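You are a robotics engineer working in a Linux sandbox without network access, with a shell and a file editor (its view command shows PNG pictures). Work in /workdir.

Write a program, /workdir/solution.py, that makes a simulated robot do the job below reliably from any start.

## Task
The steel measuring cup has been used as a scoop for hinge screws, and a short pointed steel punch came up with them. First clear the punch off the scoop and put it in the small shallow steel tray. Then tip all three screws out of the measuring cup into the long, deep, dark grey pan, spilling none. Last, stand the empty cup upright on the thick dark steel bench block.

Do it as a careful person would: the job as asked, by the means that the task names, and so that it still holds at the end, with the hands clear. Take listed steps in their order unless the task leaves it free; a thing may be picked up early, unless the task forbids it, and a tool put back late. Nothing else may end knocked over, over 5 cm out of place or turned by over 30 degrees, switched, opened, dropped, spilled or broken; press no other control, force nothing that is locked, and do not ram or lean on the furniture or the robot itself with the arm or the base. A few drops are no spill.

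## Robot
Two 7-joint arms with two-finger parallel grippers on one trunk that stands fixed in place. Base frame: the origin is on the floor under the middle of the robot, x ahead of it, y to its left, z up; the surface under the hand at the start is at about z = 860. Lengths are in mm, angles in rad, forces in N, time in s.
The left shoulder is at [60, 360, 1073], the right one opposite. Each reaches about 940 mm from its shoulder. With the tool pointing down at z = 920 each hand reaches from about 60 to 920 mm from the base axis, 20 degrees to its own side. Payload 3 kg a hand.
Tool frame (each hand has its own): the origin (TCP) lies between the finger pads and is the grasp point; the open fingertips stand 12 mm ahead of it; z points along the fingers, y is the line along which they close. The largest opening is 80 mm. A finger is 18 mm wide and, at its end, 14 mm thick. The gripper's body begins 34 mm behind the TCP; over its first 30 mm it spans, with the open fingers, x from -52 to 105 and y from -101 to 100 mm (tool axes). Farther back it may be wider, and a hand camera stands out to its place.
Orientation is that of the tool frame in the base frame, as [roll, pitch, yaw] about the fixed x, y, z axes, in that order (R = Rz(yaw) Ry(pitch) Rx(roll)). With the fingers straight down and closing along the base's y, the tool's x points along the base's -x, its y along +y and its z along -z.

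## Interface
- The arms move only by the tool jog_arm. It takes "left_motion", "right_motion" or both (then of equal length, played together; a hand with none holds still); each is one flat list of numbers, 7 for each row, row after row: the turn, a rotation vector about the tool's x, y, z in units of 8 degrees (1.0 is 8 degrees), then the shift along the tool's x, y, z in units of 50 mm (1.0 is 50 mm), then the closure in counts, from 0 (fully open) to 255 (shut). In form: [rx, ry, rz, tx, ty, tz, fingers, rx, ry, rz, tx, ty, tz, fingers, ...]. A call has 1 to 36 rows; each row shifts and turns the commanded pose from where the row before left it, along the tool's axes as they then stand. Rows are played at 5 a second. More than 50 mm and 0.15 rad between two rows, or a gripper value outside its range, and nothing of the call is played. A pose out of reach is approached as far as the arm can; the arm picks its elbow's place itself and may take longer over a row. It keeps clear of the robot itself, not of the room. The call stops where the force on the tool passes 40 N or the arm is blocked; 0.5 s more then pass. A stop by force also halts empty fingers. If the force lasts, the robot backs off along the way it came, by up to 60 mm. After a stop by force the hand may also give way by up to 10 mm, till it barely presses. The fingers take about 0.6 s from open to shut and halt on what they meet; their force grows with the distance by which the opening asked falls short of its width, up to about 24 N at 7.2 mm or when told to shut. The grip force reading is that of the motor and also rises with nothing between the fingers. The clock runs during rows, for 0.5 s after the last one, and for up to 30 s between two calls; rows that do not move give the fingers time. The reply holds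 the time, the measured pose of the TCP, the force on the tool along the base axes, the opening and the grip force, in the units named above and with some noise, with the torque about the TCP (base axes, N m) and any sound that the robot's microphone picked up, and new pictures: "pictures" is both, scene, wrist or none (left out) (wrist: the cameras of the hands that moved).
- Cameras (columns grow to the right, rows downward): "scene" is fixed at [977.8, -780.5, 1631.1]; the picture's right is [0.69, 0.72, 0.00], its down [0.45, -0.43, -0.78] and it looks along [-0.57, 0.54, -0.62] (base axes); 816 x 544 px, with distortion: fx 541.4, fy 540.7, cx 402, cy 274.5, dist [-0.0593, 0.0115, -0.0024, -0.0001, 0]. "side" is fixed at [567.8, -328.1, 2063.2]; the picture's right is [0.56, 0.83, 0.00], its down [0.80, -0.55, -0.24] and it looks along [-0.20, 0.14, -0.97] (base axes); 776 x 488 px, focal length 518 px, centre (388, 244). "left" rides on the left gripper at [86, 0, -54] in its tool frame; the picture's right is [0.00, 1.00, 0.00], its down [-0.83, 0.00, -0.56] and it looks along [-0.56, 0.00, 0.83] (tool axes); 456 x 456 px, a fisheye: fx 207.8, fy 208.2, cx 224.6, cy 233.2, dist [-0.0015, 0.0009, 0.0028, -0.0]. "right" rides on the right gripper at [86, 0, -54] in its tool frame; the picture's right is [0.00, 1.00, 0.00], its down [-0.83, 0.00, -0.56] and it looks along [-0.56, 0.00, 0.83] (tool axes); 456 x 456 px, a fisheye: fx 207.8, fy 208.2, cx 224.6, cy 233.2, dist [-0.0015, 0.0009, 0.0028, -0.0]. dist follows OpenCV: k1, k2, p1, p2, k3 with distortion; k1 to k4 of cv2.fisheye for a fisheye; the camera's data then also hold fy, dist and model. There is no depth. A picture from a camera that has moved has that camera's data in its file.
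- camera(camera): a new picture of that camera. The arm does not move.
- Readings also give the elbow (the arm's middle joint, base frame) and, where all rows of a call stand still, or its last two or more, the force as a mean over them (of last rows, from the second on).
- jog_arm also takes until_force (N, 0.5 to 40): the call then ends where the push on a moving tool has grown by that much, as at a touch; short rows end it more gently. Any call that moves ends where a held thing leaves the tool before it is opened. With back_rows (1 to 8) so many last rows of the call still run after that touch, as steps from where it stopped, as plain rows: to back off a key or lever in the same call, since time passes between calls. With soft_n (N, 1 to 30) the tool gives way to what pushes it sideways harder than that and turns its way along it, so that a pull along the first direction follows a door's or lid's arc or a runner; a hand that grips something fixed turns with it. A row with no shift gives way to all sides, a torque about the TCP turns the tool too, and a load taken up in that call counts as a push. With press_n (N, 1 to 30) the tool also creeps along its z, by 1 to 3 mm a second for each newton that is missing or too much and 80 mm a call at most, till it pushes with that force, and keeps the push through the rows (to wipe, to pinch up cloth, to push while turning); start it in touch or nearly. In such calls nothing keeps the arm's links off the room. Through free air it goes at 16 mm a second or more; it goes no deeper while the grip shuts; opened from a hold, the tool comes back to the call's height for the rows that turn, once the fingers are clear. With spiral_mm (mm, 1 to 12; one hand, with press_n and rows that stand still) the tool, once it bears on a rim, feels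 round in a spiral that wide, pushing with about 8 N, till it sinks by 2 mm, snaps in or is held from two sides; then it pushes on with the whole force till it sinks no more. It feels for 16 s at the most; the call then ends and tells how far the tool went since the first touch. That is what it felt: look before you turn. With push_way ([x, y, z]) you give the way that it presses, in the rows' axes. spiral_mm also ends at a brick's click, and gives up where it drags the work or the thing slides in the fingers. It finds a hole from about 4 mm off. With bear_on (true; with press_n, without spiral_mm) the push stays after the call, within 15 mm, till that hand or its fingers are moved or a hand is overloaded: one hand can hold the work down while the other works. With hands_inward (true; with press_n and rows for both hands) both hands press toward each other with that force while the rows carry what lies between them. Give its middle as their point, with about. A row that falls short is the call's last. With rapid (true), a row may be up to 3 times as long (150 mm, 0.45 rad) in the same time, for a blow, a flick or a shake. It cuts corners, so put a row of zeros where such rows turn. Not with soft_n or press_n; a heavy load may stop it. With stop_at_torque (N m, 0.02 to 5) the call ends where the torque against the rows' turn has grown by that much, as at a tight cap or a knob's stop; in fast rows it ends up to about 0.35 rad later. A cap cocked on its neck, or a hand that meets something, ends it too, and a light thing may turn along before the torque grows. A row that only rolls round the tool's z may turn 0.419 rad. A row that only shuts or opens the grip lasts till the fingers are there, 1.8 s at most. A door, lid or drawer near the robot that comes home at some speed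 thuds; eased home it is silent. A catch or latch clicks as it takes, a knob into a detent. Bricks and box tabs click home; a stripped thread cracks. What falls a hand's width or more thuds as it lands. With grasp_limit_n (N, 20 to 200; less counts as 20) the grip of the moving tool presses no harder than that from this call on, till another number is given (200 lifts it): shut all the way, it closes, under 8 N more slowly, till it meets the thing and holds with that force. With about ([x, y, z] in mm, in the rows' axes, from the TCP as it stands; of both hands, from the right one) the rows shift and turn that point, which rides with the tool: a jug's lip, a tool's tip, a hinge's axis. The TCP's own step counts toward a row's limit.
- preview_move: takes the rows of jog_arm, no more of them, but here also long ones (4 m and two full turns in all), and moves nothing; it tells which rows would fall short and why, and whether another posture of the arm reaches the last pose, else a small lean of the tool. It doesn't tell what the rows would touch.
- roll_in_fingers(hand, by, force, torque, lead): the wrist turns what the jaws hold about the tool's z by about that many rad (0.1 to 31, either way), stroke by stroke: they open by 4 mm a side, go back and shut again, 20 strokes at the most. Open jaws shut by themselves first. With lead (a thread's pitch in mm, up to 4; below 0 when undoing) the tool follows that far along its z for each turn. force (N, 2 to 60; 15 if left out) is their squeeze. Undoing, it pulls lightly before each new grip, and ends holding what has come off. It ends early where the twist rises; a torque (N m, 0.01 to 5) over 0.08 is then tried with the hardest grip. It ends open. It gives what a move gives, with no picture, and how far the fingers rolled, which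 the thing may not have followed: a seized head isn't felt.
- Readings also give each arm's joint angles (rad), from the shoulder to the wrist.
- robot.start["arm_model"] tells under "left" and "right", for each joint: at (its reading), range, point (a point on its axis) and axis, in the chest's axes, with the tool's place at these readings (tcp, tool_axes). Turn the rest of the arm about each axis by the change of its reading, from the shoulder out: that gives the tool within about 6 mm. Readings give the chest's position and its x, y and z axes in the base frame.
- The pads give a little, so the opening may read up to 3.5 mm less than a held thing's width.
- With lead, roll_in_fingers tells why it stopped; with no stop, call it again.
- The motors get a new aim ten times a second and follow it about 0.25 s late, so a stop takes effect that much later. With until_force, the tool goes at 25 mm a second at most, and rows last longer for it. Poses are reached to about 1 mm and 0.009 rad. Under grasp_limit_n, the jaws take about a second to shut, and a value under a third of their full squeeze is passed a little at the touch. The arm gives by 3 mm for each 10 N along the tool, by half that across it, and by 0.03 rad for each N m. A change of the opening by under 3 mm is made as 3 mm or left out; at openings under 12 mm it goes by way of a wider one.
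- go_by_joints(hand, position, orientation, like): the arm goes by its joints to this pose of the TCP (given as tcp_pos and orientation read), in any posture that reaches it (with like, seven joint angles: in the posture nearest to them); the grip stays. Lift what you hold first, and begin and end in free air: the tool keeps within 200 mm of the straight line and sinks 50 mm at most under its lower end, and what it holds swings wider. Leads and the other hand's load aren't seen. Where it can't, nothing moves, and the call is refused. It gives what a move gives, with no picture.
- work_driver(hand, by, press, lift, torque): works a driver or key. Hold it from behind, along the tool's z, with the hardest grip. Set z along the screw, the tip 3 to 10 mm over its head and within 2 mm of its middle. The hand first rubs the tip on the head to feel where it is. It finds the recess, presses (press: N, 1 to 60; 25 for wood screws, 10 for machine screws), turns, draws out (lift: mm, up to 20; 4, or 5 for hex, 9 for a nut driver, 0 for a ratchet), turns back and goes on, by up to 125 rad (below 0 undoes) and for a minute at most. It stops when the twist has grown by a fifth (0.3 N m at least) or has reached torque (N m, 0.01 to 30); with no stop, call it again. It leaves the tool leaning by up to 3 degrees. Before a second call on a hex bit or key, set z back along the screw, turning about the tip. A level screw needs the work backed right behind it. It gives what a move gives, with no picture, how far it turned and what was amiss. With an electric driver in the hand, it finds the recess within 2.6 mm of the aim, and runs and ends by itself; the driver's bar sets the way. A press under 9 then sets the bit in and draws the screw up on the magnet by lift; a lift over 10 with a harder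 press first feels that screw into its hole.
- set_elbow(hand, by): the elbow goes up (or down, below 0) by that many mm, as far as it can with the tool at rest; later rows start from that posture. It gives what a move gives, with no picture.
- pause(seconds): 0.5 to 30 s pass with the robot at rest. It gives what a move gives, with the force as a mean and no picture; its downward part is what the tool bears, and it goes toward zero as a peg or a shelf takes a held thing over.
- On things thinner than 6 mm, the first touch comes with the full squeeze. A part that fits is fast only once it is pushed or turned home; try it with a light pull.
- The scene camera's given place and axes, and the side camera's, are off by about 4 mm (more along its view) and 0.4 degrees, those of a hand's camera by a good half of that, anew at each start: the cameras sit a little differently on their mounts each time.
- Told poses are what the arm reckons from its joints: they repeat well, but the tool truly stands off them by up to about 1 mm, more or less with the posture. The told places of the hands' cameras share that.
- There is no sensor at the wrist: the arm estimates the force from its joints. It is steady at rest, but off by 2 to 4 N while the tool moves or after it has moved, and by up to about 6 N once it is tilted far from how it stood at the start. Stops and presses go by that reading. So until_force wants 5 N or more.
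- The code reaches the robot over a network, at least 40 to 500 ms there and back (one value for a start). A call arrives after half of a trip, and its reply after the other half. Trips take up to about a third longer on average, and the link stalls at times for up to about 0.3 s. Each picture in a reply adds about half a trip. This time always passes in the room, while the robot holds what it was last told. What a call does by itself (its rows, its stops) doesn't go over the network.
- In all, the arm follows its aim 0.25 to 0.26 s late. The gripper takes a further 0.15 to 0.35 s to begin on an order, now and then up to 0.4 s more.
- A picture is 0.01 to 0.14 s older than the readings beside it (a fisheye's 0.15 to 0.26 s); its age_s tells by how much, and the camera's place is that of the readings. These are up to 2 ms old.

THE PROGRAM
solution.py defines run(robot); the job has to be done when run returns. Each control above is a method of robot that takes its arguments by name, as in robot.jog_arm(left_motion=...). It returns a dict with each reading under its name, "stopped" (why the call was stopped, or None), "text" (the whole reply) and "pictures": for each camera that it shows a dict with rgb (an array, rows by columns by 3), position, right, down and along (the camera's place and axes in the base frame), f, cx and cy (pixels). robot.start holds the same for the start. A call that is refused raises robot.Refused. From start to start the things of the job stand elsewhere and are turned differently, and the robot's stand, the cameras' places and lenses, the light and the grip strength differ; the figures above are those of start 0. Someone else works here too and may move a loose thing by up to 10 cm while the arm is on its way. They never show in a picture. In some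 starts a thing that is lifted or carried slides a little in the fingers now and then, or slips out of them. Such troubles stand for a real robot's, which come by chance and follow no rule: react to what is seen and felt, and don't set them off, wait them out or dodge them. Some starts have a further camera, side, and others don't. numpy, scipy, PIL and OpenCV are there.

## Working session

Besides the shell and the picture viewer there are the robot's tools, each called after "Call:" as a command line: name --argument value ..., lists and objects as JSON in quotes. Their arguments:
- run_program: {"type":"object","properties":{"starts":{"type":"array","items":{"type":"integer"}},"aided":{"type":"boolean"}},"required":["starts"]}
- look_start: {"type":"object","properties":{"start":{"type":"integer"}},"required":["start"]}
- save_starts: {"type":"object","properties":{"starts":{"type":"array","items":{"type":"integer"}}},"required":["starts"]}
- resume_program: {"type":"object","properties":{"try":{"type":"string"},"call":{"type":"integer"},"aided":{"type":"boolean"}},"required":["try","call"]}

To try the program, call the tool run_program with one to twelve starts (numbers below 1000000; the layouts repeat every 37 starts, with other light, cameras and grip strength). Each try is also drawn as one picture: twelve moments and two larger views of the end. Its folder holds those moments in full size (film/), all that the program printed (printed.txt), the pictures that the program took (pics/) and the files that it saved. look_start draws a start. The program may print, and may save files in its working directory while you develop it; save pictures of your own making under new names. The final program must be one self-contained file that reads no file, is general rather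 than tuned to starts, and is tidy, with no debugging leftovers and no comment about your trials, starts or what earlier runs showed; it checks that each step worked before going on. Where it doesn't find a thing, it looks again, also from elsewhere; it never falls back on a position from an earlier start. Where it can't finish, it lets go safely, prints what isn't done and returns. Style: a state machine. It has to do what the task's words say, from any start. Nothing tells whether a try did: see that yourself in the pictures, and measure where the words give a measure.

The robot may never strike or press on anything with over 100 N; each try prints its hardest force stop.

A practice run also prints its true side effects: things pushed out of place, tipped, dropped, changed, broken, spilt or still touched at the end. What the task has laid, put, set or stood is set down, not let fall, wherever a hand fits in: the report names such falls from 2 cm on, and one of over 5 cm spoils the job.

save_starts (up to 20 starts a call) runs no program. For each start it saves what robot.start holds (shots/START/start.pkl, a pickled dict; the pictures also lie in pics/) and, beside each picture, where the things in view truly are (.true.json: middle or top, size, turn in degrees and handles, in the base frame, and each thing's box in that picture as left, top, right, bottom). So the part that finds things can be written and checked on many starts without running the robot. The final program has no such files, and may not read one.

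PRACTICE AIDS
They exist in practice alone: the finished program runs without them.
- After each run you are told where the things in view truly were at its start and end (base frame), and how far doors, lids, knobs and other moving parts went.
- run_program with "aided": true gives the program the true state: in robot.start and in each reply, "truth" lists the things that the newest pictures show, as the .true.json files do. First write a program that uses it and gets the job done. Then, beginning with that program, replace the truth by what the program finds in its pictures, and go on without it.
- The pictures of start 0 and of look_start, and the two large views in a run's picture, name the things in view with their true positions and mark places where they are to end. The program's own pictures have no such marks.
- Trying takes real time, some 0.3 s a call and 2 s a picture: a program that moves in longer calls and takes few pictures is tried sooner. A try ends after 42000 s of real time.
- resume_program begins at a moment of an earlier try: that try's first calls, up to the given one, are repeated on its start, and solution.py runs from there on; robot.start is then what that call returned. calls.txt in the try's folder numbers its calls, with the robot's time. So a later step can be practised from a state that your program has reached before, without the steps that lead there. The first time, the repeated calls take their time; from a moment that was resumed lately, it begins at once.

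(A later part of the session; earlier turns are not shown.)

```bash
cd /workdir; mkdir -p dev; cat > dev/summ.py <<'E'
import pickle,json,glob,numpy as np,collections
names=collections.Counter()
for i in range(40):
    s=pickle.load(open(f'shots/{i}/start.pkl','rb'))
    th={}
    for f in glob.glob(f'shots/{i}/pics/*.true.json'):
        for t in json.load(open(f))['things']:
            th[t['name']]=t
    names.update(th.keys())
    print(i,'L',s['left_tcp_pos'],s['left_orientation'],'R',s['right_tcp_pos'],s['right_orientation'],'chest',s['chest position'],list(s['pictures']))
    for n in ['centre punch','measuring cup','screw tray','degreasing pan','steel bench block']:
        t=th.get(n)
        if t: print('    ',n,t['centre'],t['size'],t['yaw'],t['tilt'],t['foot_top_z'],t.get('handles',''))
        else: print('    ',n,'MISSING')
print(names)
E
python3 dev/summ.py
```

```text
0 L [608.2, 192.9, 1283.9] [-3.141, 0.0, 3.141] R [527.3, -291.1, 1216.3] [3.141, 0.0, -3.141] chest [-0.2, 0.0, 1073.2] ['scene', 'right', 'left', 'side']
     centre punch [451.0, 249.0, 918.0] [15.0, 114.0, 15.0] -91.0 2 [909.0, 927.0] 
     measuring cup [450.0, 292.0, 886.0] [165.0, 78.0, 52.0] 90.0 0 [860.0, 912.0] [[450.0, 341.0, 910.0]]
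     screw tray [701.0, -41.0, 869.0] [120.0, 90.0, 18.0] -100.0 0 [860.0, 878.0] 
     degreasing pan [415.0, -12.0, 895.0] [250.0, 130.0, 70.0] -114.0 0 [860.0, 930.0] 
     steel bench block [429.0, -535.0, 885.0] [160.0, 110.0, 50.0] 44.0 0 [860.0, 910.0] 
1 L [598.3, 263.2, 1233.6] [-3.141, 0.0, 3.142] R [562.3, -202.9, 1319.7] [3.141, 0.0, 3.142] chest [-0.1, -0.1, 1073.1] ['scene', 'right', 'left', 'side']
     centre punch [452.0, 249.0, 918.0] [15.0, 114.0, 15.0] -91.0 2 [909.0, 927.0] 
     measuring cup [450.0, 292.0, 886.0] [165.0, 78.0, 52.0] 90.0 0 [860.0, 912.0] [[451.0, 341.0, 910.0]]
     screw tray [649.0, -41.0, 869.0] [120.0, 90.0, 18.0] -134.0 0 [860.0, 878.0] 
     degreasing pan [408.0, -32.0, 895.0] [250.0, 130.0, 70.0] -53.0 0 [860.0, 930.0] 
     steel bench block [414.0, -360.0, 885.0] [160.0, 110.0, 50.0] 27.0 0 [860.0, 910.0] 
2 L [438.1, 329.0, 1297.8] [3.141, 0.0, -3.141] R [479.3, -74.2, 1319.6] [3.141, 0.0, -3.142] chest [0.0, -0.0, 1073.0] ['scene', 'right', 'left', 'side']
     centre punch [551.0, 399.0, 918.0] [15.0, 114.0, 15.0] -91.0 2 [909.0, 927.0] 
     measuring cup [550.0, 442.0, 886.0] [165.0, 78.0, 52.0] 90.0 0 [860.0, 912.0] [[550.0, 491.0, 910.0]]
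     screw tray [751.0, 51.0, 869.0] [120.0, 90.0, 18.0] -16.0 0 [860.0, 878.0] 
     degreasing pan [543.0, 143.0, 895.0] [250.0, 130.0, 70.0] -110.0 0 [860.0, 930.0] 
     steel bench block [528.0, -390.0, 885.0] [160.0, 110.0, 50.0] 64.0 0 [860.0, 910.0] 
3 L [579.3, 352.4, 1225.0] [3.141, 0.0, 3.142] R [504.3, -125.3, 1310.5] [-3.142, 0.0, 3.141] chest [-0.0, 0.1, 1073.1] ['scene', 'right', 'left', 'side']
     centre punch [652.0, 299.0, 918.0] [15.0, 114.0, 15.0] -91.0 2 [909.0, 927.0] 
     measuring cup [650.0, 342.0, 886.0] [165.0, 78.0, 52.0] 90.0 0 [860.0, 912.0] [[651.0, 391.0, 910.0]]
     screw tray [860.0, -38.0, 869.0] [120.0, 90.0, 18.0] 9.0 0 [860.0, 878.0] 
     degreasing pan [596.0, -47.0, 895.0] [250.0, 130.0, 70.0] -50.0 0 [860.0, 930.0] 
     steel bench block [620.0, -294.0, 885.0] [160.0, 110.0, 50.0] -129.0 0 [860.0, 910.0] 
4 L [578.4, 322.4, 1247.4] [-3.142, 0.0, 3.142] R [576.4, -240.9, 1244.2] [-3.141, 0.0, -3.14] chest [0.0, 0.0, 1072.8] ['scene', 'right', 'left', 'side']
     centre punch [401.0, 249.0, 918.0] [15.0, 114.0, 15.0] -91.0 2 [909.0, 927.0] 
     measuring cup [400.0, 292.0, 886.0] [165.0, 78.0, 52.0] 90.0 0 [860.0, 912.0] [[400.0, 341.0, 910.0]]
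     screw tray [682.0, -38.0, 869.0] [120.0, 90.0, 18.0] 166.0 0 [860.0, 878.0] 
     degreasing pan [333.0, -18.0, 895.0] [250.0, 130.0, 70.0] 49.0 0 [860.0, 930.0] 
     steel bench block [347.0, -388.0, 885.0] [160.0, 110.0, 50.0] 129.0 0 [860.0, 910.0] 
5 L [584.0, 372.8, 1211.0] [-3.142, 0.0, -3.141] R [471.4, -113.2, 1267.3] [3.141, 0.0, 3.141] chest [0.2, -0.1, 1073.0] ['scene', 'right', 'left', 'side']
     centre punch [451.0, 299.0, 918.0] [15.0, 114.0, 15.0] -91.0 2 [909.0, 927.0] 
     measuring cup [450.0, 342.0, 886.0] [165.0, 78.0, 52.0] 90.0 0 [860.0, 912.0] [[450.0, 391.0, 910.0]]
     screw tray [596.0, 27.0, 869.0] [120.0, 90.0, 18.0] -14.0 0 [860.0, 878.0] 
     degreasing pan [364.0, 35.0, 895.0] [250.0, 130.0, 70.0] -100.0 0 [860.0, 930.0] 
     steel bench block [451.0, -307.0, 885.0] [160.0, 110.0, 50.0] -136.0 0 [860.0, 910.0] 
6 L [552.4, 206.0, 1232.9] [-3.141, 0.0, 3.142] R [432.1, -277.9, 1235.6] [-3.142, 0.0, 3.141] chest [0.1, 0.1, 1072.9] ['scene', 'right', 'left', 'side']
     centre punch [402.0, 199.0, 918.0] [15.0, 114.0, 15.0] -91.0 2 [909.0, 927.0] 
     measuring cup [400.0, 242.0, 886.0] [165.0, 78.0, 52.0] 90.0 0 [860.0, 912.0] [[401.0, 291.0, 910.0]]
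     screw tray [407.0, -109.0, 869.0] [120.0, 90.0, 18.0] -167.0 0 [860.0, 878.0] 
     degreasing pan [364.0, 55.0, 895.0] [250.0, 130.0, 70.0] -170.0 0 [860.0, 930.0] 
     steel bench block [402.0, -567.0, 885.0] [160.0, 110.0, 50.0] 175.0 0 [860.0, 910.0] 
7 L [638.7, 244.4, 1224.8] [-3.142, 0.0, 3.141] R [495.3, -231.0, 1313.8] [3.142, -0.002, 3.141] chest [0.1, 0.0, 1073.1] ['scene', 'right', 'left', 'side']
     centre punch [452.0, 249.0, 918.0] [15.0, 114.0, 15.0] -91.0 2 [909.0, 927.0] 
     measuring cup [450.0, 292.0, 886.0] [165.0, 78.0, 52.0] 90.0 0 [860.0, 912.0] [[451.0, 341.0, 910.0]]
     screw tray [702.0, -104.0, 869.0] [120.0, 90.0, 18.0] -14.0 0 [860.0, 878.0] 
     degreasing pan [429.0, -27.0, 895.0] [250.0, 130.0, 70.0] 26.0 0 [860.0, 930.0] 
     steel bench block [354.0, -365.0, 885.0] [160.0, 110.0, 50.0] -104.0 0 [860.0, 910.0] 
8 L [526.2, 359.7, 1255.4] [-3.14, 0.002, 3.142] R [550.4, -106.6, 1296.4] [-3.141, 0.0, -3.141] chest [0.0, -0.1, 1073.0] ['scene', 'right', 'left', 'side']
     centre punch [452.0, 299.0, 918.0] [15.0, 114.0, 15.0] -91.0 2 [909.0, 927.0] 
     measuring cup [450.0, 342.0, 886.0] [165.0, 78.0, 52.0] 90.0 0 [860.0, 912.0] [[451.0, 391.0, 910.0]]
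     screw tray [657.0, 14.0, 869.0] [120.0, 90.0, 18.0] 156.0 0 [860.0, 878.0] 
     degreasing pan [377.0, 40.0, 895.0] [250.0, 130.0, 70.0] -95.0 0 [860.0, 930.0] 
     steel bench block [469.0, -228.0, 885.0] [160.0, 110.0, 50.0] -95.0 0 [860.0, 910.0] 
9 L [522.1, 228.3, 1283.4] [-3.142, 0.0, -3.141] R [630.2, -263.9, 1248.8] [-3.142, 0.0, -3.142] chest [-0.1, -0.1, 1073.0] ['scene', 'right', 'left', 'side']
     centre punch [401.0, 249.0, 918.0] [15.0, 114.0, 15.0] -91.0 2 [909.0, 927.0] 
     measuring cup [400.0, 292.0, 886.0] [165.0, 78.0, 52.0] 90.0 0 [860.0, 912.0] [[400.0, 341.0, 910.0]]
     screw tray [673.0, -36.0, 869.0] [120.0, 90.0, 18.0] -26.0 0 [860.0, 878.0] 
     degreasing pan [340.0, -39.0, 895.0] [250.0, 130.0, 70.0] -157.0 0 [860.0, 930.0] 
     steel bench block [402.0, -232.0, 885.0] [160.0, 110.0, 50.0] -6.0 0 [860.0, 910.0] 
10 L [524.6, 425.3, 1317.2] [-3.14, -0.002, 3.14] R [526.1, -110.5, 1240.3] [-3.14, -0.002, 3.141] chest [0.1, -0.1, 1072.9] ['scene', 'right', 'left', 'side']
     centre punch [352.0, 299.0, 918.0] [15.0, 114.0, 15.0] -91.0 2 [909.0, 927.0] 
     measuring cup [350.0, 342.0, 886.0] [165.0, 78.0, 52.0] 90.0 0 [860.0, 912.0] [[351.0, 391.0, 910.0]]
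     screw tray [567.0, -16.0, 869.0] [120.0, 90.0, 18.0] -168.0 0 [860.0, 878.0] 
     degreasing pan [351.0, 107.0, 895.0] [250.0, 130.0, 70.0] -82.0 0 [860.0, 930.0] 
     steel bench block [307.0, -303.0, 885.0] [160.0, 110.0, 50.0] 63.0 0 [860.0, 910.0] 
11 L [520.2, 247.1, 1216.5] [-3.142, 0.002, -3.142] R [557.3, -265.1, 1268.2] [-3.141, 0.0, -3.142] chest [-0.1, -0.1, 1073.1] ['scene', 'right', 'left', 'side']
     centre punch [401.0, 249.0, 918.0] [15.0, 114.0, 15.0] -91.0 2 [909.0, 927.0] 
     measuring cup [400.0, 292.0, 886.0] [165.0, 78.0, 52.0] 90.0 0 [860.0, 912.0] [[400.0, 341.0, 910.0]]
     screw tray [549.0, -78.0, 869.0] [120.0, 90.0, 18.0] 170.0 0 [860.0, 878.0] 
     degreasing pan [361.0, -63.0, 895.0] [250.0, 130.0, 70.0] -112.0 0 [860.0, 930.0] 
     steel bench block [312.0, -419.0, 885.0] [160.0, 110.0, 50.0] -168.0 0 [860.0, 910.0] 
12 L [502.2, 228.2, 1240.0] [3.141, 0.0, 3.141] R [502.2, -184.2, 1237.1] [-3.142, 0.0, 3.142] chest [0.0, -0.1, 1073.0] ['scene', 'right', 'left', 'side']
     centre punch [401.0, 249.0, 918.0] [15.0, 114.0, 15.0] -91.0 2 [909.0, 927.0] 
     measuring cup [400.0, 292.0, 886.0] [165.0, 78.0, 52.0] 90.0 0 [860.0, 912.0] [[400.0, 341.0, 910.0]]
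     screw tray [535.0, -96.0, 869.0] [120.0, 90.0, 18.0] 98.0 0 [860.0, 878.0] 
     degreasing pan [357.0, -24.0, 895.0] [250.0, 130.0, 70.0] 70.0 0 [860.0, 930.0] 
     steel bench block [301.0, -387.0, 885.0] [160.0, 110.0, 50.0] -73.0 0 [860.0, 910.0] 
13 L [557.5, 223.1, 1211.7] [-3.141, 0.0, -3.141] R [581.1, -329.3, 1279.4] [3.142, 0.0, -3.142] chest [0.2, 0.0, 1072.8] ['scene', 'right', 'left', 'side']
     centre punch [452.0, 249.0, 918.0] [15.0, 114.0, 15.0] -91.0 2 [909.0, 927.0] 
     measuring cup [450.0, 292.0, 886.0] [165.0, 78.0, 52.0] 90.0 0 [860.0, 912.0] [[451.0, 341.0, 910.0]]
     screw tray [619.0, -89.0, 869.0] [120.0, 90.0, 18.0] 0.0 0 [860.0, 878.0] 
     degreasing pan [357.0, -30.0, 895.0] [250.0, 130.0, 70.0] -95.0 0 [860.0, 930.0] 
     steel bench block [406.0, -447.0, 885.0] [160.0, 110.0, 50.0] -76.0 0 [860.0, 910.0] 
14 L [534.6, 238.6, 1227.2] [3.142, 0.0, 3.142] R [480.6, -238.6, 1303.4] [3.142, 0.0, 3.141] chest [0.0, -0.1, 1072.8] ['scene', 'right', 'left', 'side']
     centre punch [402.0, 249.0, 918.0] [15.0, 114.0, 15.0] -91.0 2 [909.0, 927.0] 
     measuring cup [400.0, 292.0, 886.0] [165.0, 78.0, 52.0] 90.0 0 [860.0, 912.0] [[401.0, 341.0, 910.0]]
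     screw tray [564.0, -90.0, 869.0] [120.0, 90.0, 18.0] 147.0 0 [860.0, 878.0] 
     degreasing pan [347.0, -73.0, 895.0] [250.0, 130.0, 70.0] -124.0 0 [860.0, 930.0] 
     steel bench block [487.0, -525.0, 885.0] [160.0, 110.0, 50.0] 9.0 0 [860.0, 910.0] 
15 L [595.0, 251.6, 1283.2] [3.14, -0.002, 3.141] R [579.7, -265.7, 1257.1] [-3.142, -0.002, -3.142] chest [0.1, 0.1, 1072.9] ['scene', 'right', 'left', 'side']
     centre punch [401.0, 249.0, 918.0] [15.0, 114.0, 15.0] -91.0 2 [909.0, 927.0] 
     measuring cup [400.0, 292.0, 886.0] [165.0, 78.0, 52.0] 90.0 0 [860.0, 912.0] [[400.0, 341.0, 910.0]]
     screw tray [691.0, 9.0, 869.0] [120.0, 90.0, 18.0] 82.0 0 [860.0, 878.0] 
     degreasing pan [344.0, -30.0, 895.0] [250.0, 130.0, 70.0] 85.0 0 [860.0, 930.0] 
     steel bench block [369.0, -528.0, 885.0] [160.0, 110.0, 50.0] 106.0 0 [860.0, 910.0] 
16 L [571.4, 142.2, 1255.6] [-3.141, 0.0, -3.141] R [543.8, -299.2, 1271.9] [3.141, 0.0, 3.14] chest [-0.0, -0.0, 1072.8] ['scene', 'right', 'left', 'side']
     centre punch [452.0, 199.0, 918.0] [15.0, 114.0, 15.0] -91.0 2 [909.0, 927.0] 
     measuring cup [450.0, 242.0, 886.0] [165.0, 78.0, 52.0] 90.0 0 [860.0, 912.0] [[451.0, 291.0, 910.0]]
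     screw tray [672.0, -89.0, 869.0] [120.0, 90.0, 18.0] -8.0 0 [860.0, 878.0] 
     degreasing pan [370.0, 1.0, 895.0] [250.0, 130.0, 70.0] -107.0 0 [860.0, 930.0] 
     steel bench block [441.0, -578.0, 885.0] [160.0, 110.0, 50.0] 157.0 0 [860.0, 910.0] 
17 L [587.9, 254.3, 1223.1] [3.142, 0.0, -3.142] R [616.4, -231.0, 1282.5] [-3.139, -0.002, 3.141] chest [0.0, 0.1, 1073.1] ['scene', 'right', 'left', 'side']
     centre punch [401.0, 249.0, 918.0] [15.0, 114.0, 15.0] -91.0 2 [909.0, 927.0] 
     measuring cup [400.0, 292.0, 886.0] [165.0, 78.0, 52.0] 90.0 0 [860.0, 912.0] [[400.0, 341.0, 910.0]]
     screw tray [639.0, -77.0, 869.0] [120.0, 90.0, 18.0] -28.0 0 [860.0, 878.0] 
     degreasing pan [359.0, 35.0, 895.0] [250.0, 130.0, 70.0] -174.0 0 [860.0, 930.0] 
     steel bench block [305.0, -487.0, 885.0] [160.0, 110.0, 50.0] 80.0 0 [860.0, 910.0] 
18 L [567.9, 262.5, 1264.6] [3.142, 0.002, 3.141] R [659.3, -227.8, 1218.1] [3.142, 0.0, -3.142] chest [0.0, -0.0, 1073.1] ['scene', 'right', 'left', 'side']
     centre punch [401.0, 299.0, 918.0] [15.0, 114.0, 15.0] -91.0 2 [909.0, 927.0] 
     measuring cup [400.0, 342.0, 886.0] [165.0, 78.0, 52.0] 90.0 0 [860.0, 912.0] [[400.0, 391.0, 910.0]]
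     screw tray [612.0, 28.0, 869.0] [120.0, 90.0, 18.0] -165.0 0 [860.0, 878.0] 
     degreasing pan [337.0, 5.0, 895.0] [250.0, 130.0, 70.0] 109.0 0 [860.0, 930.0] 
     steel bench block [458.0, -492.0, 885.0] [160.0, 110.0, 50.0] 66.0 0 [860.0, 910.0] 
19 L [421.9, 318.6, 1264.5] [3.141, 0.0, 3.142] R [628.1, -140.3, 1238.2] [3.141, 0.0, 3.142] chest [0.1, -0.2, 1073.0] ['scene', 'right', 'left', 'side']
     centre punch [401.0, 299.0, 918.0] [15.0, 114.0, 15.0] -91.0 2 [909.0, 927.0] 
     measuring cup [400.0, 342.0, 886.0] [165.0, 78.0, 52.0] 90.0 0 [860.0, 912.0] [[400.0, 391.0, 910.0]]
     screw tray [674.0, 28.0, 869.0] [120.0, 90.0, 18.0] 71.0 0 [860.0, 878.0] 
     degreasing pan [329.0, -25.0, 895.0] [250.0, 130.0, 70.0] -80.0 0 [860.0, 930.0] 
     steel bench block [320.0, -278.0, 885.0] [160.0, 110.0, 50.0] 161.0 0 [860.0, 910.0] 
20 L [605.7, 250.6, 1271.7] [-3.141, 0.0, 3.142] R [563.5, -230.4, 1285.6] [-3.14, -0.002, -3.14] chest [-0.2, -0.1, 1073.0] ['scene', 'right', 'left', 'side']
     centre punch [401.0, 249.0, 918.0] [15.0, 114.0, 15.0] -91.0 2 [909.0, 927.0] 
     measuring cup [400.0, 292.0, 886.0] [165.0, 78.0, 52.0] 90.0 0 [860.0, 912.0] [[400.0, 341.0, 910.0]]
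     screw tray [684.0, -78.0, 869.0] [120.0, 90.0, 18.0] 108.0 0 [860.0, 878.0] 
     degreasing pan [395.0, -14.0, 895.0] [250.0, 130.0, 70.0] 73.0 0 [860.0, 930.0] 
     steel bench block [306.0, -421.0, 885.0] [160.0, 110.0, 50.0] -171.0 0 [860.0, 910.0] 
21 L [421.7, 308.9, 1246.9] [-3.142, 0.0, -3.142] R [483.2, -182.7, 1214.1] [3.141, 0.0, 3.141] chest [-0.1, 0.1, 1073.1] ['scene', 'right', 'left', 'side']
     centre punch [401.0, 299.0, 918.0] [15.0, 114.0, 15.0] -91.0 2 [909.0, 927.0] 
     measuring cup [400.0, 342.0, 886.0] [165.0, 78.0, 52.0] 90.0 0 [860.0, 912.0] [[400.0, 391.0, 910.0]]
     screw tray [670.0, -50.0, 869.0] [120.0, 90.0, 18.0] 14.0 0 [860.0, 878.0] 
     degreasing pan [358.0, 103.0, 895.0] [250.0, 130.0, 70.0] 115.0 0 [860.0, 930.0] 
     steel bench block [353.0, -378.0, 885.0] [160.0, 110.0, 50.0] -152.0 0 [860.0, 910.0] 
22 L [510.8, 307.5, 1235.9] [3.14, -0.002, -3.141] R [479.8, -75.5, 1265.4] [3.14, 0.0, 3.14] chest [-0.0, -0.1, 1073.0] ['scene', 'right', 'left', 'side']
     centre punch [602.0, 349.0, 918.0] [15.0, 114.0, 15.0] -91.0 2 [909.0, 927.0] 
     measuring cup [600.0, 392.0, 886.0] [165.0, 78.0, 52.0] 90.0 0 [860.0, 912.0] [[601.0, 441.0, 910.0]]
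     screw tray [856.0, 19.0, 869.0] [120.0, 90.0, 18.0] 64.0 0 [860.0, 878.0] 
     degreasing pan [620.0, 158.0, 895.0] [250.0, 130.0, 70.0] -105.0 0 [860.0, 930.0] 
     steel bench block [568.0, -353.0, 885.0] [160.0, 110.0, 50.0] -69.0 0 [860.0, 910.0] 
23 L [554.7, 271.1, 1275.6] [3.142, 0.0, 3.141] R [581.8, -137.4, 1261.2] [3.142, 0.0, -3.142] chest [-0.1, -0.0, 1073.0] ['scene', 'right', 'left', 'side']
     centre punch [352.0, 299.0, 918.0] [15.0, 114.0, 15.0] -91.0 2 [909.0, 927.0] 
     measuring cup [350.0, 342.0, 886.0] [165.0, 78.0, 52.0] 90.0 0 [860.0, 912.0] [[351.0, 391.0, 910.0]]
     screw tray [495.0, -25.0, 869.0] [120.0, 90.0, 18.0] 71.0 0 [860.0, 878.0] 
     degreasing pan [252.0, -34.0, 895.0] [250.0, 130.0, 70.0] -81.0 0 [860.0, 930.0] 
     steel bench block [326.0, -341.0, 885.0] [160.0, 110.0, 50.0] -76.0 0 [860.0, 910.0] 
24 L [557.0, 56.9, 1269.1] [3.141, 0.0, 3.142] R [504.3, -372.6, 1308.0] [-3.141, 0.0, 3.14] chest [-0.0, -0.1, 1073.1] ['scene', 'right', 'left', 'side']
     centre punch [451.0, 99.0, 918.0] [15.0, 114.0, 15.0] -91.0 2 [909.0, 927.0] 
     measuring cup [450.0, 142.0, 886.0] [165.0, 78.0, 52.0] 90.0 0 [860.0, 912.0] [[451.0, 191.0, 910.0]]
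     screw tray [717.0, -127.0, 869.0] [120.0, 90.0, 18.0] -116.0 0 [860.0, 878.0] 
     degreasing pan [395.0, -174.0, 895.0] [250.0, 130.0, 70.0] 4.0 0 [860.0, 930.0] 
     steel bench block [416.0, -638.0, 885.0] [160.0, 110.0, 50.0] 49.0 0 [860.0, 910.0] 
25 L [611.0, 340.0, 1304.3] [3.141, 0.0, 3.141] R [507.9, -145.7, 1318.2] [3.141, -0.002, -3.141] chest [0.0, 0.0, 1073.0] ['scene', 'right', 'left', 'side']
     centre punch [352.0, 249.0, 918.0] [15.0, 114.0, 15.0] -91.0 2 [909.0, 927.0] 
     measuring cup [350.0, 292.0, 886.0] [165.0, 78.0, 52.0] 90.0 0 [860.0, 912.0] [[351.0, 341.0, 910.0]]
     screw tray [562.0, -79.0, 869.0] [120.0, 90.0, 18.0] -44.0 0 [860.0, 878.0] 
     degreasing pan [289.0, 7.0, 895.0] [250.0, 130.0, 70.0] 168.0 0 [860.0, 930.0] 
     steel bench block [363.0, -327.0, 885.0] [160.0, 110.0, 50.0] 108.0 0 [860.0, 910.0] 
26 L [592.3, 255.3, 1212.3] [-3.14, 0.0, 3.141] R [521.7, -185.7, 1231.1] [-3.142, 0.0, -3.141] chest [-0.2, 0.1, 1073.1] ['scene', 'right', 'left', 'side']
     centre punch [352.0, 299.0, 918.0] [15.0, 114.0, 15.0] -91.0 2 [909.0, 927.0] 
     measuring cup [350.0, 342.0, 886.0] [165.0, 78.0, 52.0] 90.0 0 [860.0, 912.0] [[351.0, 391.0, 910.0]]
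     screw tray [616.0, 13.0, 869.0] [120.0, 90.0, 18.0] 164.0 0 [860.0, 878.0] 
     degreasing pan [317.0, -116.0, 895.0] [250.0, 130.0, 70.0] -88.0 0 [860.0, 930.0] 
     steel bench block [364.0, -429.0, 885.0] [160.0, 110.0, 50.0] -116.0 0 [860.0, 910.0] 
27 L [498.6, 234.1, 1293.6] [-3.141, 0.0, 3.141] R [444.0, -196.1, 1306.6] [-3.142, 0.0, -3.141] chest [-0.1, -0.1, 1072.9] ['scene', 'right', 'left', 'side']
     centre punch [352.0, 299.0, 918.0] [15.0, 114.0, 15.0] -91.0 2 [909.0, 927.0] 
     measuring cup [350.0, 342.0, 886.0] [165.0, 78.0, 52.0] 90.0 0 [860.0, 912.0] [[351.0, 391.0, 910.0]]
     screw tray [561.0, -2.0, 869.0] [120.0, 90.0, 18.0] 117.0 0 [860.0, 878.0] 
     degreasing pan [307.0, 27.0, 895.0] [250.0, 130.0, 70.0] 37.0 0 [860.0, 930.0] 
     steel bench block [318.0, -510.0, 885.0] [160.0, 110.0, 50.0] 22.0 0 [860.0, 910.0] 
28 L [482.8, 324.0, 1229.5] [-3.141, 0.002, 3.142] R [450.5, -179.7, 1304.6] [-3.141, 0.0, 3.141] chest [-0.0, -0.0, 1073.0] ['scene', 'right', 'left', 'side']
     centre punch [402.0, 299.0, 918.0] [15.0, 114.0, 15.0] -91.0 2 [909.0, 927.0] 
     measuring cup [400.0, 342.0, 886.0] [165.0, 78.0, 52.0] 90.0 0 [860.0, 912.0] [[401.0, 391.0, 910.0]]
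     screw tray [621.0, -26.0, 869.0] [120.0, 90.0, 18.0] 180.0 0 [860.0, 878.0] 
     degreasing pan [345.0, 77.0, 895.0] [250.0, 130.0, 70.0] -148.0 0 [860.0, 930.0] 
     steel bench block [312.0, -473.0, 885.0] [160.0, 110.0, 50.0] 28.0 0 [860.0, 910.0] 
29 L [497.6, 248.9, 1249.1] [3.141, 0.0, -3.142] R [460.1, -154.1, 1296.0] [3.141, 0.0, 3.141] chest [0.1, 0.1, 1072.9] ['scene', 'right', 'left', 'side']
     centre punch [451.0, 249.0, 918.0] [15.0, 114.0, 15.0] -91.0 2 [909.0, 927.0] 
     measuring cup [450.0, 292.0, 886.0] [165.0, 78.0, 52.0] 90.0 0 [860.0, 912.0] [[450.0, 341.0, 910.0]]
     screw tray [650.0, -24.0, 869.0] [120.0, 90.0, 18.0] 8.0 0 [860.0, 878.0] 
     degreasing pan [348.0, 62.0, 895.0] [250.0, 130.0, 70.0] 83.0 0 [860.0, 930.0] 
     steel bench block [404.0, -439.0, 885.0] [160.0, 110.0, 50.0] -54.0 0 [860.0, 910.0] 
30 L [620.4, 303.4, 1224.7] [3.142, 0.0, 3.141] R [532.2, -165.8, 1223.2] [-3.14, 0.0, 3.14] chest [-0.0, -0.1, 1073.1] ['scene', 'right', 'left', 'side']
     centre punch [401.0, 249.0, 918.0] [15.0, 114.0, 15.0] -91.0 2 [909.0, 927.0] 
     measuring cup [400.0, 292.0, 886.0] [165.0, 78.0, 52.0] 90.0 0 [860.0, 912.0] [[400.0, 341.0, 910.0]]
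     screw tray [563.0, -42.0, 869.0] [120.0, 90.0, 18.0] 153.0 0 [860.0, 878.0] 
     degreasing pan [349.0, -47.0, 895.0] [250.0, 130.0, 70.0] -86.0 0 [860.0, 930.0] 
     steel bench block [432.0, -405.0, 885.0] [160.0, 110.0, 50.0] -81.0 0 [860.0, 910.0] 
31 L [604.5, 347.2, 1254.5] [-3.142, 0.0, -3.141] R [478.0, -83.9, 1292.4] [-3.142, 0.0, -3.142] chest [-0.0, 0.1, 1073.0] ['scene', 'right', 'left', 'side']
     centre punch [402.0, 299.0, 918.0] [15.0, 114.0, 15.0] -91.0 2 [909.0, 927.0] 
     measuring cup [400.0, 342.0, 886.0] [165.0, 78.0, 52.0] 90.0 0 [860.0, 912.0] [[401.0, 391.0, 910.0]]
     screw tray [612.0, 15.0, 869.0] [120.0, 90.0, 18.0] 39.0 0 [860.0, 878.0] 
     degreasing pan [397.0, 77.0, 895.0] [250.0, 130.0, 70.0] -73.0 0 [860.0, 930.0] 
     steel bench block [394.0, -423.0, 885.0] [160.0, 110.0, 50.0] 106.0 0 [860.0, 910.0] 
32 L [504.6, 378.5, 1239.4] [3.142, 0.0, 3.142] R [508.0, -92.3, 1231.1] [3.142, 0.0, -3.141] chest [0.1, 0.1, 1073.0] ['scene', 'right', 'left', 'side']
     centre punch [401.0, 299.0, 918.0] [15.0, 114.0, 15.0] -91.0 2 [909.0, 927.0] 
     measuring cup [400.0, 342.0, 886.0] [165.0, 78.0, 52.0] 90.0 0 [860.0, 912.0] [[400.0, 391.0, 910.0]]
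     screw tray [564.0, 22.0, 869.0] [120.0, 90.0, 18.0] 16.0 0 [860.0, 878.0] 
     degreasing pan [294.0, 10.0, 895.0] [250.0, 130.0, 70.0] 87.0 0 [860.0, 930.0] 
     steel bench block [396.0, -296.0, 885.0] [160.0, 110.0, 50.0] 80.0 0 [860.0, 910.0] 
33 L [452.8, 276.7, 1258.6] [-3.142, 0.0, 3.142] R [556.0, -199.7, 1262.9] [3.142, 0.0, -3.141] chest [0.0, 0.1, 1073.2] ['scene', 'right', 'left', 'side']
     centre punch [401.0, 299.0, 918.0] [15.0, 114.0, 15.0] -91.0 2 [909.0, 927.0] 
     measuring cup [400.0, 342.0, 886.0] [165.0, 78.0, 52.0] 90.0 0 [860.0, 912.0] [[400.0, 391.0, 910.0]]
     screw tray [615.0, -28.0, 869.0] [120.0, 90.0, 18.0] -70.0 0 [860.0, 878.0] 
     degreasing pan [361.0, 44.0, 895.0] [250.0, 130.0, 70.0] 42.0 0 [860.0, 930.0] 
     steel bench block [380.0, -419.0, 885.0] [160.0, 110.0, 50.0] -47.0 0 [860.0, 910.0] 
34 L [546.8, 193.6, 1294.5] [3.141, 0.0, 3.142] R [589.1, -313.0, 1300.6] [-3.141, 0.002, 3.14] chest [0.1, -0.0, 1073.0] ['scene', 'right', 'left', 'side']
     centre punch [452.0, 199.0, 918.0] [15.0, 114.0, 15.0] -91.0 2 [909.0, 927.0] 
     measuring cup [450.0, 242.0, 886.0] [165.0, 78.0, 52.0] 90.0 0 [860.0, 912.0] [[451.0, 291.0, 910.0]]
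     screw tray [728.0, -142.0, 869.0] [120.0, 90.0, 18.0] 156.0 0 [860.0, 878.0] 
     degreasing pan [405.0, -7.0, 895.0] [250.0, 130.0, 70.0] -170.0 0 [860.0, 930.0] 
     steel bench block [421.0, -524.0, 885.0] [160.0, 110.0, 50.0] -65.0 0 [860.0, 910.0] 
35 L [490.8, 177.8, 1221.7] [3.141, 0.002, -3.142] R [618.6, -231.4, 1276.8] [-3.142, 0.0, 3.142] chest [0.1, -0.0, 1073.0] ['scene', 'right', 'left', 'side']
     centre punch [352.0, 249.0, 918.0] [15.0, 114.0, 15.0] -91.0 2 [909.0, 927.0] 
     measuring cup [350.0, 292.0, 886.0] [165.0, 78.0, 52.0] 90.0 0 [860.0, 912.0] [[351.0, 341.0, 910.0]]
     screw tray [607.0, -31.0, 869.0] [120.0, 90.0, 18.0] -97.0 0 [860.0, 878.0] 
     degreasing pan [264.0, -100.0, 895.0] [250.0, 130.0, 70.0] -94.0 0 [860.0, 930.0] 
     steel bench block [304.0, -398.0, 885.0] [160.0, 110.0, 50.0] 88.0 0 [860.0, 910.0] 
36 L [452.3, 175.7, 1264.9] [-3.141, 0.0, -3.141] R [452.6, -174.4, 1278.9] [3.14, 0.0, 3.142] chest [-0.1, -0.0, 1072.9] ['scene', 'right', 'left', 'side']
     centre punch [401.0, 249.0, 918.0] [15.0, 114.0, 15.0] -91.0 2 [909.0, 927.0] 
     measuring cup [400.0, 292.0, 886.0] [165.0, 78.0, 52.0] 90.0 0 [860.0, 912.0] [[400.0, 341.0, 910.0]]
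     screw tray [646.0, -105.0, 869.0] [120.0, 90.0, 18.0] 10.0 0 [860.0, 878.0] 
     degreasing pan [342.0, -1.0, 895.0] [250.0, 130.0, 70.0] -17.0 0 [860.0, 930.0] 
     steel bench block [393.0, -527.0, 885.0] [160.0, 110.0, 50.0] -166.0 0 [860.0, 910.0] 
37 L [505.6, 191.7, 1256.7] [-3.142, 0.0, 3.142] R [552.9, -235.1, 1314.8] [-3.141, 0.0, 3.141] chest [0.1, -0.0, 1073.1] ['scene', 'right', 'left', 'side']
     centre punch [452.0, 249.0, 918.0] [15.0, 114.0, 15.0] -91.0 2 [909.0, 927.0] 
     measuring cup [450.0, 292.0, 886.0] [165.0, 78.0, 52.0] 90.0 0 [860.0, 912.0] [[451.0, 341.0, 910.0]]
     screw tray [701.0, -41.0, 869.0] [120.0, 90.0, 18.0] -100.0 0 [860.0, 878.0] 
     degreasing pan [415.0, -12.0, 895.0] [250.0, 130.0, 70.0] -114.0 0 [860.0, 930.0] 
     steel bench block [429.0, -535.0, 885.0] [160.0, 110.0, 50.0] 43.0 0 [860.0, 910.0] 
38 L [592.3, 219.7, 1298.3] [3.141, 0.0, -3.141] R [553.7, -255.9, 1294.4] [-3.141, 0.001, 3.141] chest [-0.1, 0.1, 1073.1] ['scene', 'right', 'left', 'side']
     centre punch [452.0, 249.0, 918.0] [15.0, 114.0, 15.0] -91.0 2 [909.0, 927.0] 
     measuring cup [450.0, 292.0, 886.0] [165.0, 78.0, 52.0] 90.0 0 [860.0, 912.0] [[451.0, 341.0, 910.0]]
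     screw tray [649.0, -41.0, 869.0] [120.0, 90.0, 18.0] -134.0 0 [860.0, 878.0] 
     degreasing pan [408.0, -32.0, 895.0] [250.0, 130.0, 70.0] -53.0 0 [860.0, 930.0] 
     steel bench block [414.0, -360.0, 885.0] [160.0, 110.0, 50.0] 27.0 0 [860.0, 910.0] 
39 L [502.4, 412.5, 1319.2] [-3.141, 0.0, -3.141] R [585.0, -124.7, 1232.0] [3.141, 0.0, 3.142] chest [-0.1, -0.2, 1073.1] ['scene', 'right', 'left', 'side']
     centre punch [552.0, 399.0, 918.0] [15.0, 114.0, 15.0] -91.0 2 [909.0, 927.0] 
     measuring cup [550.0, 442.0, 886.0] [165.0, 78.0, 52.0] 90.0 0 [860.0, 912.0] [[551.0, 491.0, 910.0]]
     screw tray [751.0, 51.0, 869.0] [120.0, 90.0, 18.0] -16.0 0 [860.0, 878.0] 
     degreasing pan [543.0, 143.0, 895.0] [250.0, 130.0, 70.0] -110.0 0 [860.0, 930.0] 
     steel bench block [528.0, -390.0, 885.0] [160.0, 110.0, 50.0] 64.0 0 [860.0, 910.0] 
Counter({'centre punch': 40, 'screw tray': 40, 'measuring cup': 40, 'degreasing pan': 40, 'steel bench block': 40, 'left fixing tab': 35, 'screwdriver': 35, 'locker box door stop': 35, 'locker box door panel': 34, 'right fixing tab': 26, 'hinge screw': 26, 'spare locker key': 24, 'locker box hinge': 23, 'steel offcut': 18, 'ball-peen hammer': 11, 'steel locker box': 5, 'sanding block': 4, 'kinked steel strip': 1})
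```

```bash
cd /workdir; cat > dev/mont.py <<'E'
import pickle,sys,numpy as np,cv2
cam=sys.argv[1]; ids=[int(a) for a in sys.argv[4:]]; cols=int(sys.argv[2]); sc=float(sys.argv[3])
ims=[]
for i in ids:
    s=pickle.load(open(f'shots/{i}/start.pkl','rb'))
    im=s['pictures'][cam]['rgb'][:,:,::-1].copy()
    im=cv2.resize(im,None,fx=sc,fy=sc,interpolation=cv2.INTER_AREA if sc<1 else cv2.INTER_CUBIC)
    cv2.putText(im,str(i),(5,20),0,0.7,(0,255,255),2)
    ims.append(im)
h=max(i.shape[0] for i in ims); w=max(i.shape[1] for i in ims)
ims=[np.pad(i,((0,h-i.shape[0]),(0,w-i.shape[1]),(0,0))) for i in ims]
while len(ims)%cols: ims.append(np.zeros_like(ims[0]))
cv2.imwrite('/tmp/m.png',np.vstack([np.hstack(ims[k:k+cols]) for k in range(0,len(ims),cols)]))
E
python3 dev/mont.py scene 2 1 0 1 2 3 4 5; cp /tmp/m.png /tmp/m1.png;  python3 dev/mont.py left 4 1 0 1 2 3 4 5 6 7 8 9 10 11; cp /tmp/m.png /tmp/m2.png
python3 - <<'E'
import pickle,json,glob
for i in range(40):
    s=pickle.load(open(f'shots/{i}/start.pkl','rb'))
    p=s['pictures']
    print(i,[(c,p[c]['rgb'].shape[:2],p[c]['position'].round().tolist(),round(p[c]['f']),p[c].get('model')) for c in ['scene','side','left']])
for i in range(8):
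    for f in glob.glob(f'shots/{i}/pics/*.true.json'):
        for t in json.load(open(f))['things']:
            if t['name']=='hinge screw': print(i,f,t)
E
```

```text
0 [('scene', (544, 816), [978.0, -780.0, 1631.0], 541, 'radial'), ('side', (488, 776), [568.0, -328.0, 2063.0], 518, None), ('left', (456, 456), [524.0, 193.0, 1338.0], 208, 'fisheye')]
1 [('scene', (544, 816), [248.0, -934.0, 1959.0], 693, 'radial'), ('side', (488, 776), [394.0, -197.0, 1993.0], 485, None), ('left', (456, 456), [513.0, 265.0, 1288.0], 208, 'fisheye')]
2 [('scene', (544, 816), [1073.0, 884.0, 2008.0], 693, 'radial'), ('side', (488, 776), [663.0, -119.0, 2092.0], 590, None), ('left', (456, 456), [351.0, 330.0, 1352.0], 208, 'fisheye')]
3 [('scene', (544, 816), [1020.0, -399.0, 1807.0], 573, 'radial'), ('side', (488, 776), [728.0, 170.0, 1987.0], 533, None), ('left', (456, 456), [496.0, 352.0, 1279.0], 208, 'fisheye')]
4 [('scene', (544, 816), [900.0, -309.0, 1871.0], 610, 'radial'), ('side', (488, 776), [154.0, 115.0, 1990.0], 566, None), ('left', (456, 456), [491.0, 322.0, 1302.0], 208, 'fisheye')]
5 [('scene', (544, 816), [954.0, -72.0, 1836.0], 575, 'radial'), ('side', (488, 776), [273.0, 432.0, 2302.0], 670, None), ('left', (456, 456), [497.0, 372.0, 1265.0], 208, 'fisheye')]
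6 [('scene', (544, 816), [924.0, -463.0, 1823.0], 545, 'radial'), ('side', (488, 776), [401.0, -285.0, 2073.0], 511, None), ('left', (456, 456), [466.0, 205.0, 1288.0], 208, 'fisheye')]
7 [('scene', (544, 816), [875.0, -730.0, 1569.0], 602, 'radial'), ('side', (488, 776), [607.0, -298.0, 1989.0], 490, None), ('left', (456, 456), [553.0, 243.0, 1279.0], 208, 'fisheye')]
8 [('scene', (544, 816), [873.0, 637.0, 1585.0], 588, 'radial'), ('side', (488, 776), [220.0, 153.0, 1943.0], 638, None), ('left', (456, 456), [439.0, 360.0, 1310.0], 208, 'fisheye')]
9 [('scene', (544, 816), [669.0, 715.0, 1592.0], 565, 'radial'), ('side', (488, 776), [542.0, -218.0, 1923.0], 526, None), ('left', (456, 456), [435.0, 228.0, 1338.0], 208, 'fisheye')]
10 [('scene', (544, 816), [868.0, 511.0, 1717.0], 684, 'radial'), ('side', (488, 776), [431.0, 83.0, 2040.0], 670, None), ('left', (456, 456), [440.0, 426.0, 1372.0], 208, 'fisheye')]
11 [('scene', (544, 816), [867.0, 518.0, 1614.0], 604, 'radial'), ('side', (488, 776), [456.0, -208.0, 2014.0], 547, None), ('left', (456, 456), [434.0, 245.0, 1271.0], 208, 'fisheye')]
12 [('scene', (544, 816), [854.0, 376.0, 1715.0], 605, 'radial'), ('side', (488, 776), [577.0, -264.0, 1958.0], 590, None), ('left', (456, 456), [416.0, 228.0, 1294.0], 208, 'fisheye')]
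13 [('scene', (544, 816), [945.0, -320.0, 1836.0], 570, 'radial'), ('side', (488, 776), [292.0, -230.0, 2033.0], 510, None), ('left', (456, 456), [470.0, 223.0, 1266.0], 208, 'fisheye')]
14 [('scene', (544, 816), [928.0, 533.0, 1639.0], 647, 'radial'), ('side', (488, 776), [621.0, -288.0, 2059.0], 533, None), ('left', (456, 456), [448.0, 237.0, 1281.0], 208, 'fisheye')]
15 [('scene', (544, 816), [867.0, 906.0, 1821.0], 693, 'radial'), ('side', (488, 776), [399.0, -279.0, 2071.0], 437, None), ('left', (456, 456), [509.0, 250.0, 1338.0], 208, 'fisheye')]
16 [('scene', (544, 816), [873.0, -544.0, 1897.0], 553, 'radial'), ('side', (488, 776), [125.0, -274.0, 2034.0], 551, None), ('left', (456, 456), [487.0, 141.0, 1310.0], 208, 'fisheye')]
17 [('scene', (544, 816), [896.0, -772.0, 1609.0], 590, 'radial'), ('side', (488, 776), [245.0, -396.0, 2030.0], 398, None), ('left', (456, 456), [504.0, 255.0, 1277.0], 208, 'fisheye')]
18 [('scene', (544, 816), [790.0, 976.0, 1856.0], 693, 'radial'), ('side', (488, 776), [330.0, -311.0, 2083.0], 420, None), ('left', (456, 456), [481.0, 264.0, 1319.0], 208, 'fisheye')]
19 [('scene', (544, 816), [698.0, 631.0, 1790.0], 590, 'radial'), ('side', (488, 776), [629.0, -123.0, 2018.0], 574, None), ('left', (456, 456), [334.0, 318.0, 1319.0], 208, 'fisheye')]
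20 [('scene', (544, 816), [290.0, -790.0, 1739.0], 523, 'radial'), ('side', (488, 776), [642.0, -270.0, 2025.0], 483, None), ('left', (456, 456), [522.0, 251.0, 1326.0], 208, 'fisheye')]
21 [('scene', (544, 816), [240.0, -681.0, 1799.0], 515, 'radial'), ('side', (488, 776), [452.0, -174.0, 2067.0], 503, None), ('left', (456, 456), [336.0, 311.0, 1301.0], 208, 'fisheye')]
22 [('scene', (544, 816), [738.0, 875.0, 2100.0], 649, 'radial'), ('side', (488, 776), [721.0, -128.0, 2060.0], 495, None), ('left', (456, 456), [426.0, 307.0, 1290.0], 208, 'fisheye')]
23 [('scene', (544, 816), [627.0, 979.0, 1849.0], 693, 'radial'), ('side', (488, 776), [153.0, 93.0, 2012.0], 670, None), ('left', (456, 456), [471.0, 271.0, 1330.0], 208, 'fisheye')]
24 [('scene', (544, 816), [980.0, -509.0, 1878.0], 661, 'radial'), ('side', (488, 776), [405.0, -307.0, 2064.0], 474, None), ('left', (456, 456), [473.0, 57.0, 1324.0], 208, 'fisheye')]
25 [('scene', (544, 816), [882.0, -608.0, 1608.0], 566, 'radial'), ('side', (488, 776), [77.0, 34.0, 2006.0], 643, None), ('left', (456, 456), [527.0, 339.0, 1358.0], 208, 'fisheye')]
26 [('scene', (544, 816), [761.0, -477.0, 1877.0], 568, 'radial'), ('side', (488, 776), [63.0, 160.0, 1987.0], 604, None), ('left', (456, 456), [507.0, 257.0, 1267.0], 208, 'fisheye')]
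27 [('scene', (544, 816), [383.0, 668.0, 1774.0], 466, 'radial'), ('side', (488, 776), [725.0, -230.0, 2024.0], 585, None), ('left', (456, 456), [414.0, 233.0, 1348.0], 208, 'fisheye')]
28 [('scene', (544, 816), [887.0, -467.0, 1872.0], 615, 'radial'), ('side', (488, 776), [272.0, -163.0, 2099.0], 461, None), ('left', (456, 456), [397.0, 326.0, 1284.0], 208, 'fisheye')]
29 [('scene', (544, 816), [944.0, 362.0, 1748.0], 684, 'radial'), ('side', (488, 776), [394.0, -229.0, 2038.0], 469, None), ('left', (456, 456), [411.0, 249.0, 1304.0], 208, 'fisheye')]
30 [('scene', (544, 816), [804.0, -726.0, 1599.0], 525, 'radial'), ('side', (488, 776), [693.0, -48.0, 2348.0], 670, None), ('left', (456, 456), [534.0, 302.0, 1279.0], 208, 'fisheye')]
31 [('scene', (544, 816), [937.0, -357.0, 1856.0], 576, 'radial'), ('side', (488, 776), [862.0, 16.0, 2340.0], 670, None), ('left', (456, 456), [520.0, 348.0, 1309.0], 208, 'fisheye')]
32 [('scene', (544, 816), [840.0, 378.0, 1776.0], 589, 'radial'), ('side', (488, 776), [142.0, 144.0, 1980.0], 593, None), ('left', (456, 456), [418.0, 379.0, 1294.0], 208, 'fisheye')]
33 [('scene', (544, 816), [816.0, 509.0, 1765.0], 568, 'radial'), ('side', (488, 776), [764.0, -125.0, 1985.0], 561, None), ('left', (456, 456), [369.0, 277.0, 1313.0], 208, 'fisheye')]
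34 [('scene', (544, 816), [208.0, -799.0, 1754.0], 656, 'radial'), ('side', (488, 776), [716.0, -368.0, 2005.0], 479, None), ('left', (456, 456), [461.0, 195.0, 1349.0], 208, 'fisheye')]
35 [('scene', (544, 816), [758.0, 648.0, 1540.0], 623, 'radial'), ('side', (488, 776), [502.0, -229.0, 1996.0], 566, None), ('left', (456, 456), [406.0, 176.0, 1276.0], 208, 'fisheye')]
36 [('scene', (544, 816), [188.0, -718.0, 1837.0], 517, 'radial'), ('side', (488, 776), [682.0, -208.0, 2032.0], 528, None), ('left', (456, 456), [367.0, 177.0, 1319.0], 208, 'fisheye')]
37 [('scene', (544, 816), [353.0, -977.0, 2131.0], 652, 'radial'), ('side', (488, 776), [833.0, -237.0, 2010.0], 555, None), ('left', (456, 456), [418.0, 192.0, 1311.0], 208, 'fisheye')]
38 [('scene', (544, 816), [733.0, 685.0, 1570.0], 556, 'radial'), ('side', (488, 776), [636.0, -321.0, 1940.0], 552, None), ('left', (456, 456), [506.0, 218.0, 1352.0], 208, 'fisheye')]
39 [('scene', (544, 816), [671.0, 769.0, 1763.0], 477, 'radial'), ('side', (488, 776), [601.0, -181.0, 2086.0], 514, None), ('left', (456, 456), [416.0, 413.0, 1374.0], 208, 'fisheye')]
2 shots/2/pics/000_side.true.json {'name': 'hinge screw', 'centre': [540.0, 412.0, 870.0], 'size': [9.0, 9.0, 12.0], 'yaw': -90.0, 'tilt': 0, 'foot_top_z': [864.0, 876.0]}
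2 shots/2/pics/000_scene.true.json {'name': 'hinge screw', 'centre': [540.0, 412.0, 870.0], 'size': [9.0, 9.0, 12.0], 'yaw': -90.0, 'tilt': 0, 'foot_top_z': [864.0, 876.0], 'box': [482, 430, 487, 437]}
2 shots/2/pics/000_right.true.json {'name': 'hinge screw', 'centre': [540.0, 412.0, 870.0], 'size': [9.0, 9.0, 12.0], 'yaw': -90.0, 'tilt': 0, 'foot_top_z': [864.0, 876.0]}
2 shots/2/pics/000_left.true.json {'name': 'hinge screw', 'centre': [540.0, 412.0, 870.0], 'size': [9.0, 9.0, 12.0], 'yaw': -90.0, 'tilt': 0, 'foot_top_z': [864.0, 876.0]}
4 shots/4/pics/000_side.true.json {'name': 'hinge screw', 'centre': [390.0, 262.0, 870.0], 'size': [9.0, 9.0, 12.0], 'yaw': -90.0, 'tilt': 0, 'foot_top_z': [864.0, 876.0]}
4 shots/4/pics/000_scene.true.json {'name': 'hinge screw', 'centre': [390.0, 262.0, 870.0], 'size': [9.0, 9.0, 12.0], 'yaw': -90.0, 'tilt': 0, 'foot_top_z': [864.0, 876.0]}
4 shots/4/pics/000_right.true.json {'name': 'hinge screw', 'centre': [390.0, 262.0, 870.0], 'size': [9.0, 9.0, 12.0], 'yaw': -90.0, 'tilt': 0, 'foot_top_z': [864.0, 876.0], 'box': [419, 104, 424, 110]}
4 shots/4/pics/000_left.true.json {'name': 'hinge screw', 'centre': [390.0, 262.0, 870.0], 'size': [9.0, 9.0, 12.0], 'yaw': -90.0, 'tilt': 0, 'foot_top_z': [864.0, 876.0], 'box': [189, 57, 194, 61]}
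5 shots/5/pics/000_side.true.json {'name': 'hinge screw', 'centre': [440.0, 312.0, 870.0], 'size': [9.0, 9.0, 12.0], 'yaw': -90.0, 'tilt': 0, 'foot_top_z': [864.0, 876.0]}
5 shots/5/pics/000_scene.true.json {'name': 'hinge screw', 'centre': [440.0, 312.0, 870.0], 'size': [9.0, 9.0, 12.0], 'yaw': -90.0, 'tilt': 0, 'foot_top_z': [864.0, 876.0]}
5 shots/5/pics/000_right.true.json {'name': 'hinge screw', 'centre': [440.0, 312.0, 870.0], 'size': [9.0, 9.0, 12.0], 'yaw': -90.0, 'tilt': 0, 'foot_top_z': [864.0, 876.0]}
5 shots/5/pics/000_left.true.json {'name': 'hinge screw', 'centre': [440.0, 312.0, 870.0], 'size': [9.0, 9.0, 12.0], 'yaw': -90.0, 'tilt': 0, 'foot_top_z': [864.0, 876.0], 'box': [188, 76, 195, 82]}
7 shots/7/pics/000_side.true.json {'name': 'hinge screw', 'centre': [440.0, 262.0, 870.0], 'size': [9.0, 9.0, 12.0], 'yaw': -90.0, 'tilt': 0, 'foot_top_z': [864.0, 876.0]}
7 shots/7/pics/000_side.true.json {'name': 'hinge screw', 'centre': [440.0, 238.0, 870.0], 'size': [9.0, 9.0, 12.0], 'yaw': -90.0, 'tilt': 0, 'foot_top_z': [864.0, 876.0]}
7 shots/7/pics/000_scene.true.json {'name': 'hinge screw', 'centre': [440.0, 262.0, 870.0], 'size': [9.0, 9.0, 12.0], 'yaw': -90.0, 'tilt': 0, 'foot_top_z': [864.0, 876.0]}
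7 shots/7/pics/000_scene.true.json {'name': 'hinge screw', 'centre': [440.0, 238.0, 870.0], 'size': [9.0, 9.0, 12.0], 'yaw': -90.0, 'tilt': 0, 'foot_top_z': [864.0, 876.0]}
7 shots/7/pics/000_right.true.json {'name': 'hinge screw', 'centre': [440.0, 262.0, 870.0], 'size': [9.0, 9.0, 12.0], 'yaw': -90.0, 'tilt': 0, 'foot_top_z': [864.0, 876.0]}
7 shots/7/pics/000_right.true.json {'name': 'hinge screw', 'centre': [440.0, 238.0, 870.0], 'size': [9.0, 9.0, 12.0], 'yaw': -90.0, 'tilt': 0, 'foot_top_z': [864.0, 876.0]}
7 shots/7/pics/000_left.true.json {'name': 'hinge screw', 'centre': [440.0, 262.0, 870.0], 'size': [9.0, 9.0, 12.0], 'yaw': -90.0, 'tilt': 0, 'foot_top_z': [864.0, 876.0], 'box': [232, 49, 237, 53]}
7 shots/7/pics/000_left.true.json {'name': 'hinge screw', 'centre': [440.0, 238.0, 870.0], 'size': [9.0, 9.0, 12.0], 'yaw': -90.0, 'tilt': 0, 'foot_top_z': [864.0, 876.0], 'box': [218, 49, 223, 53]}
```

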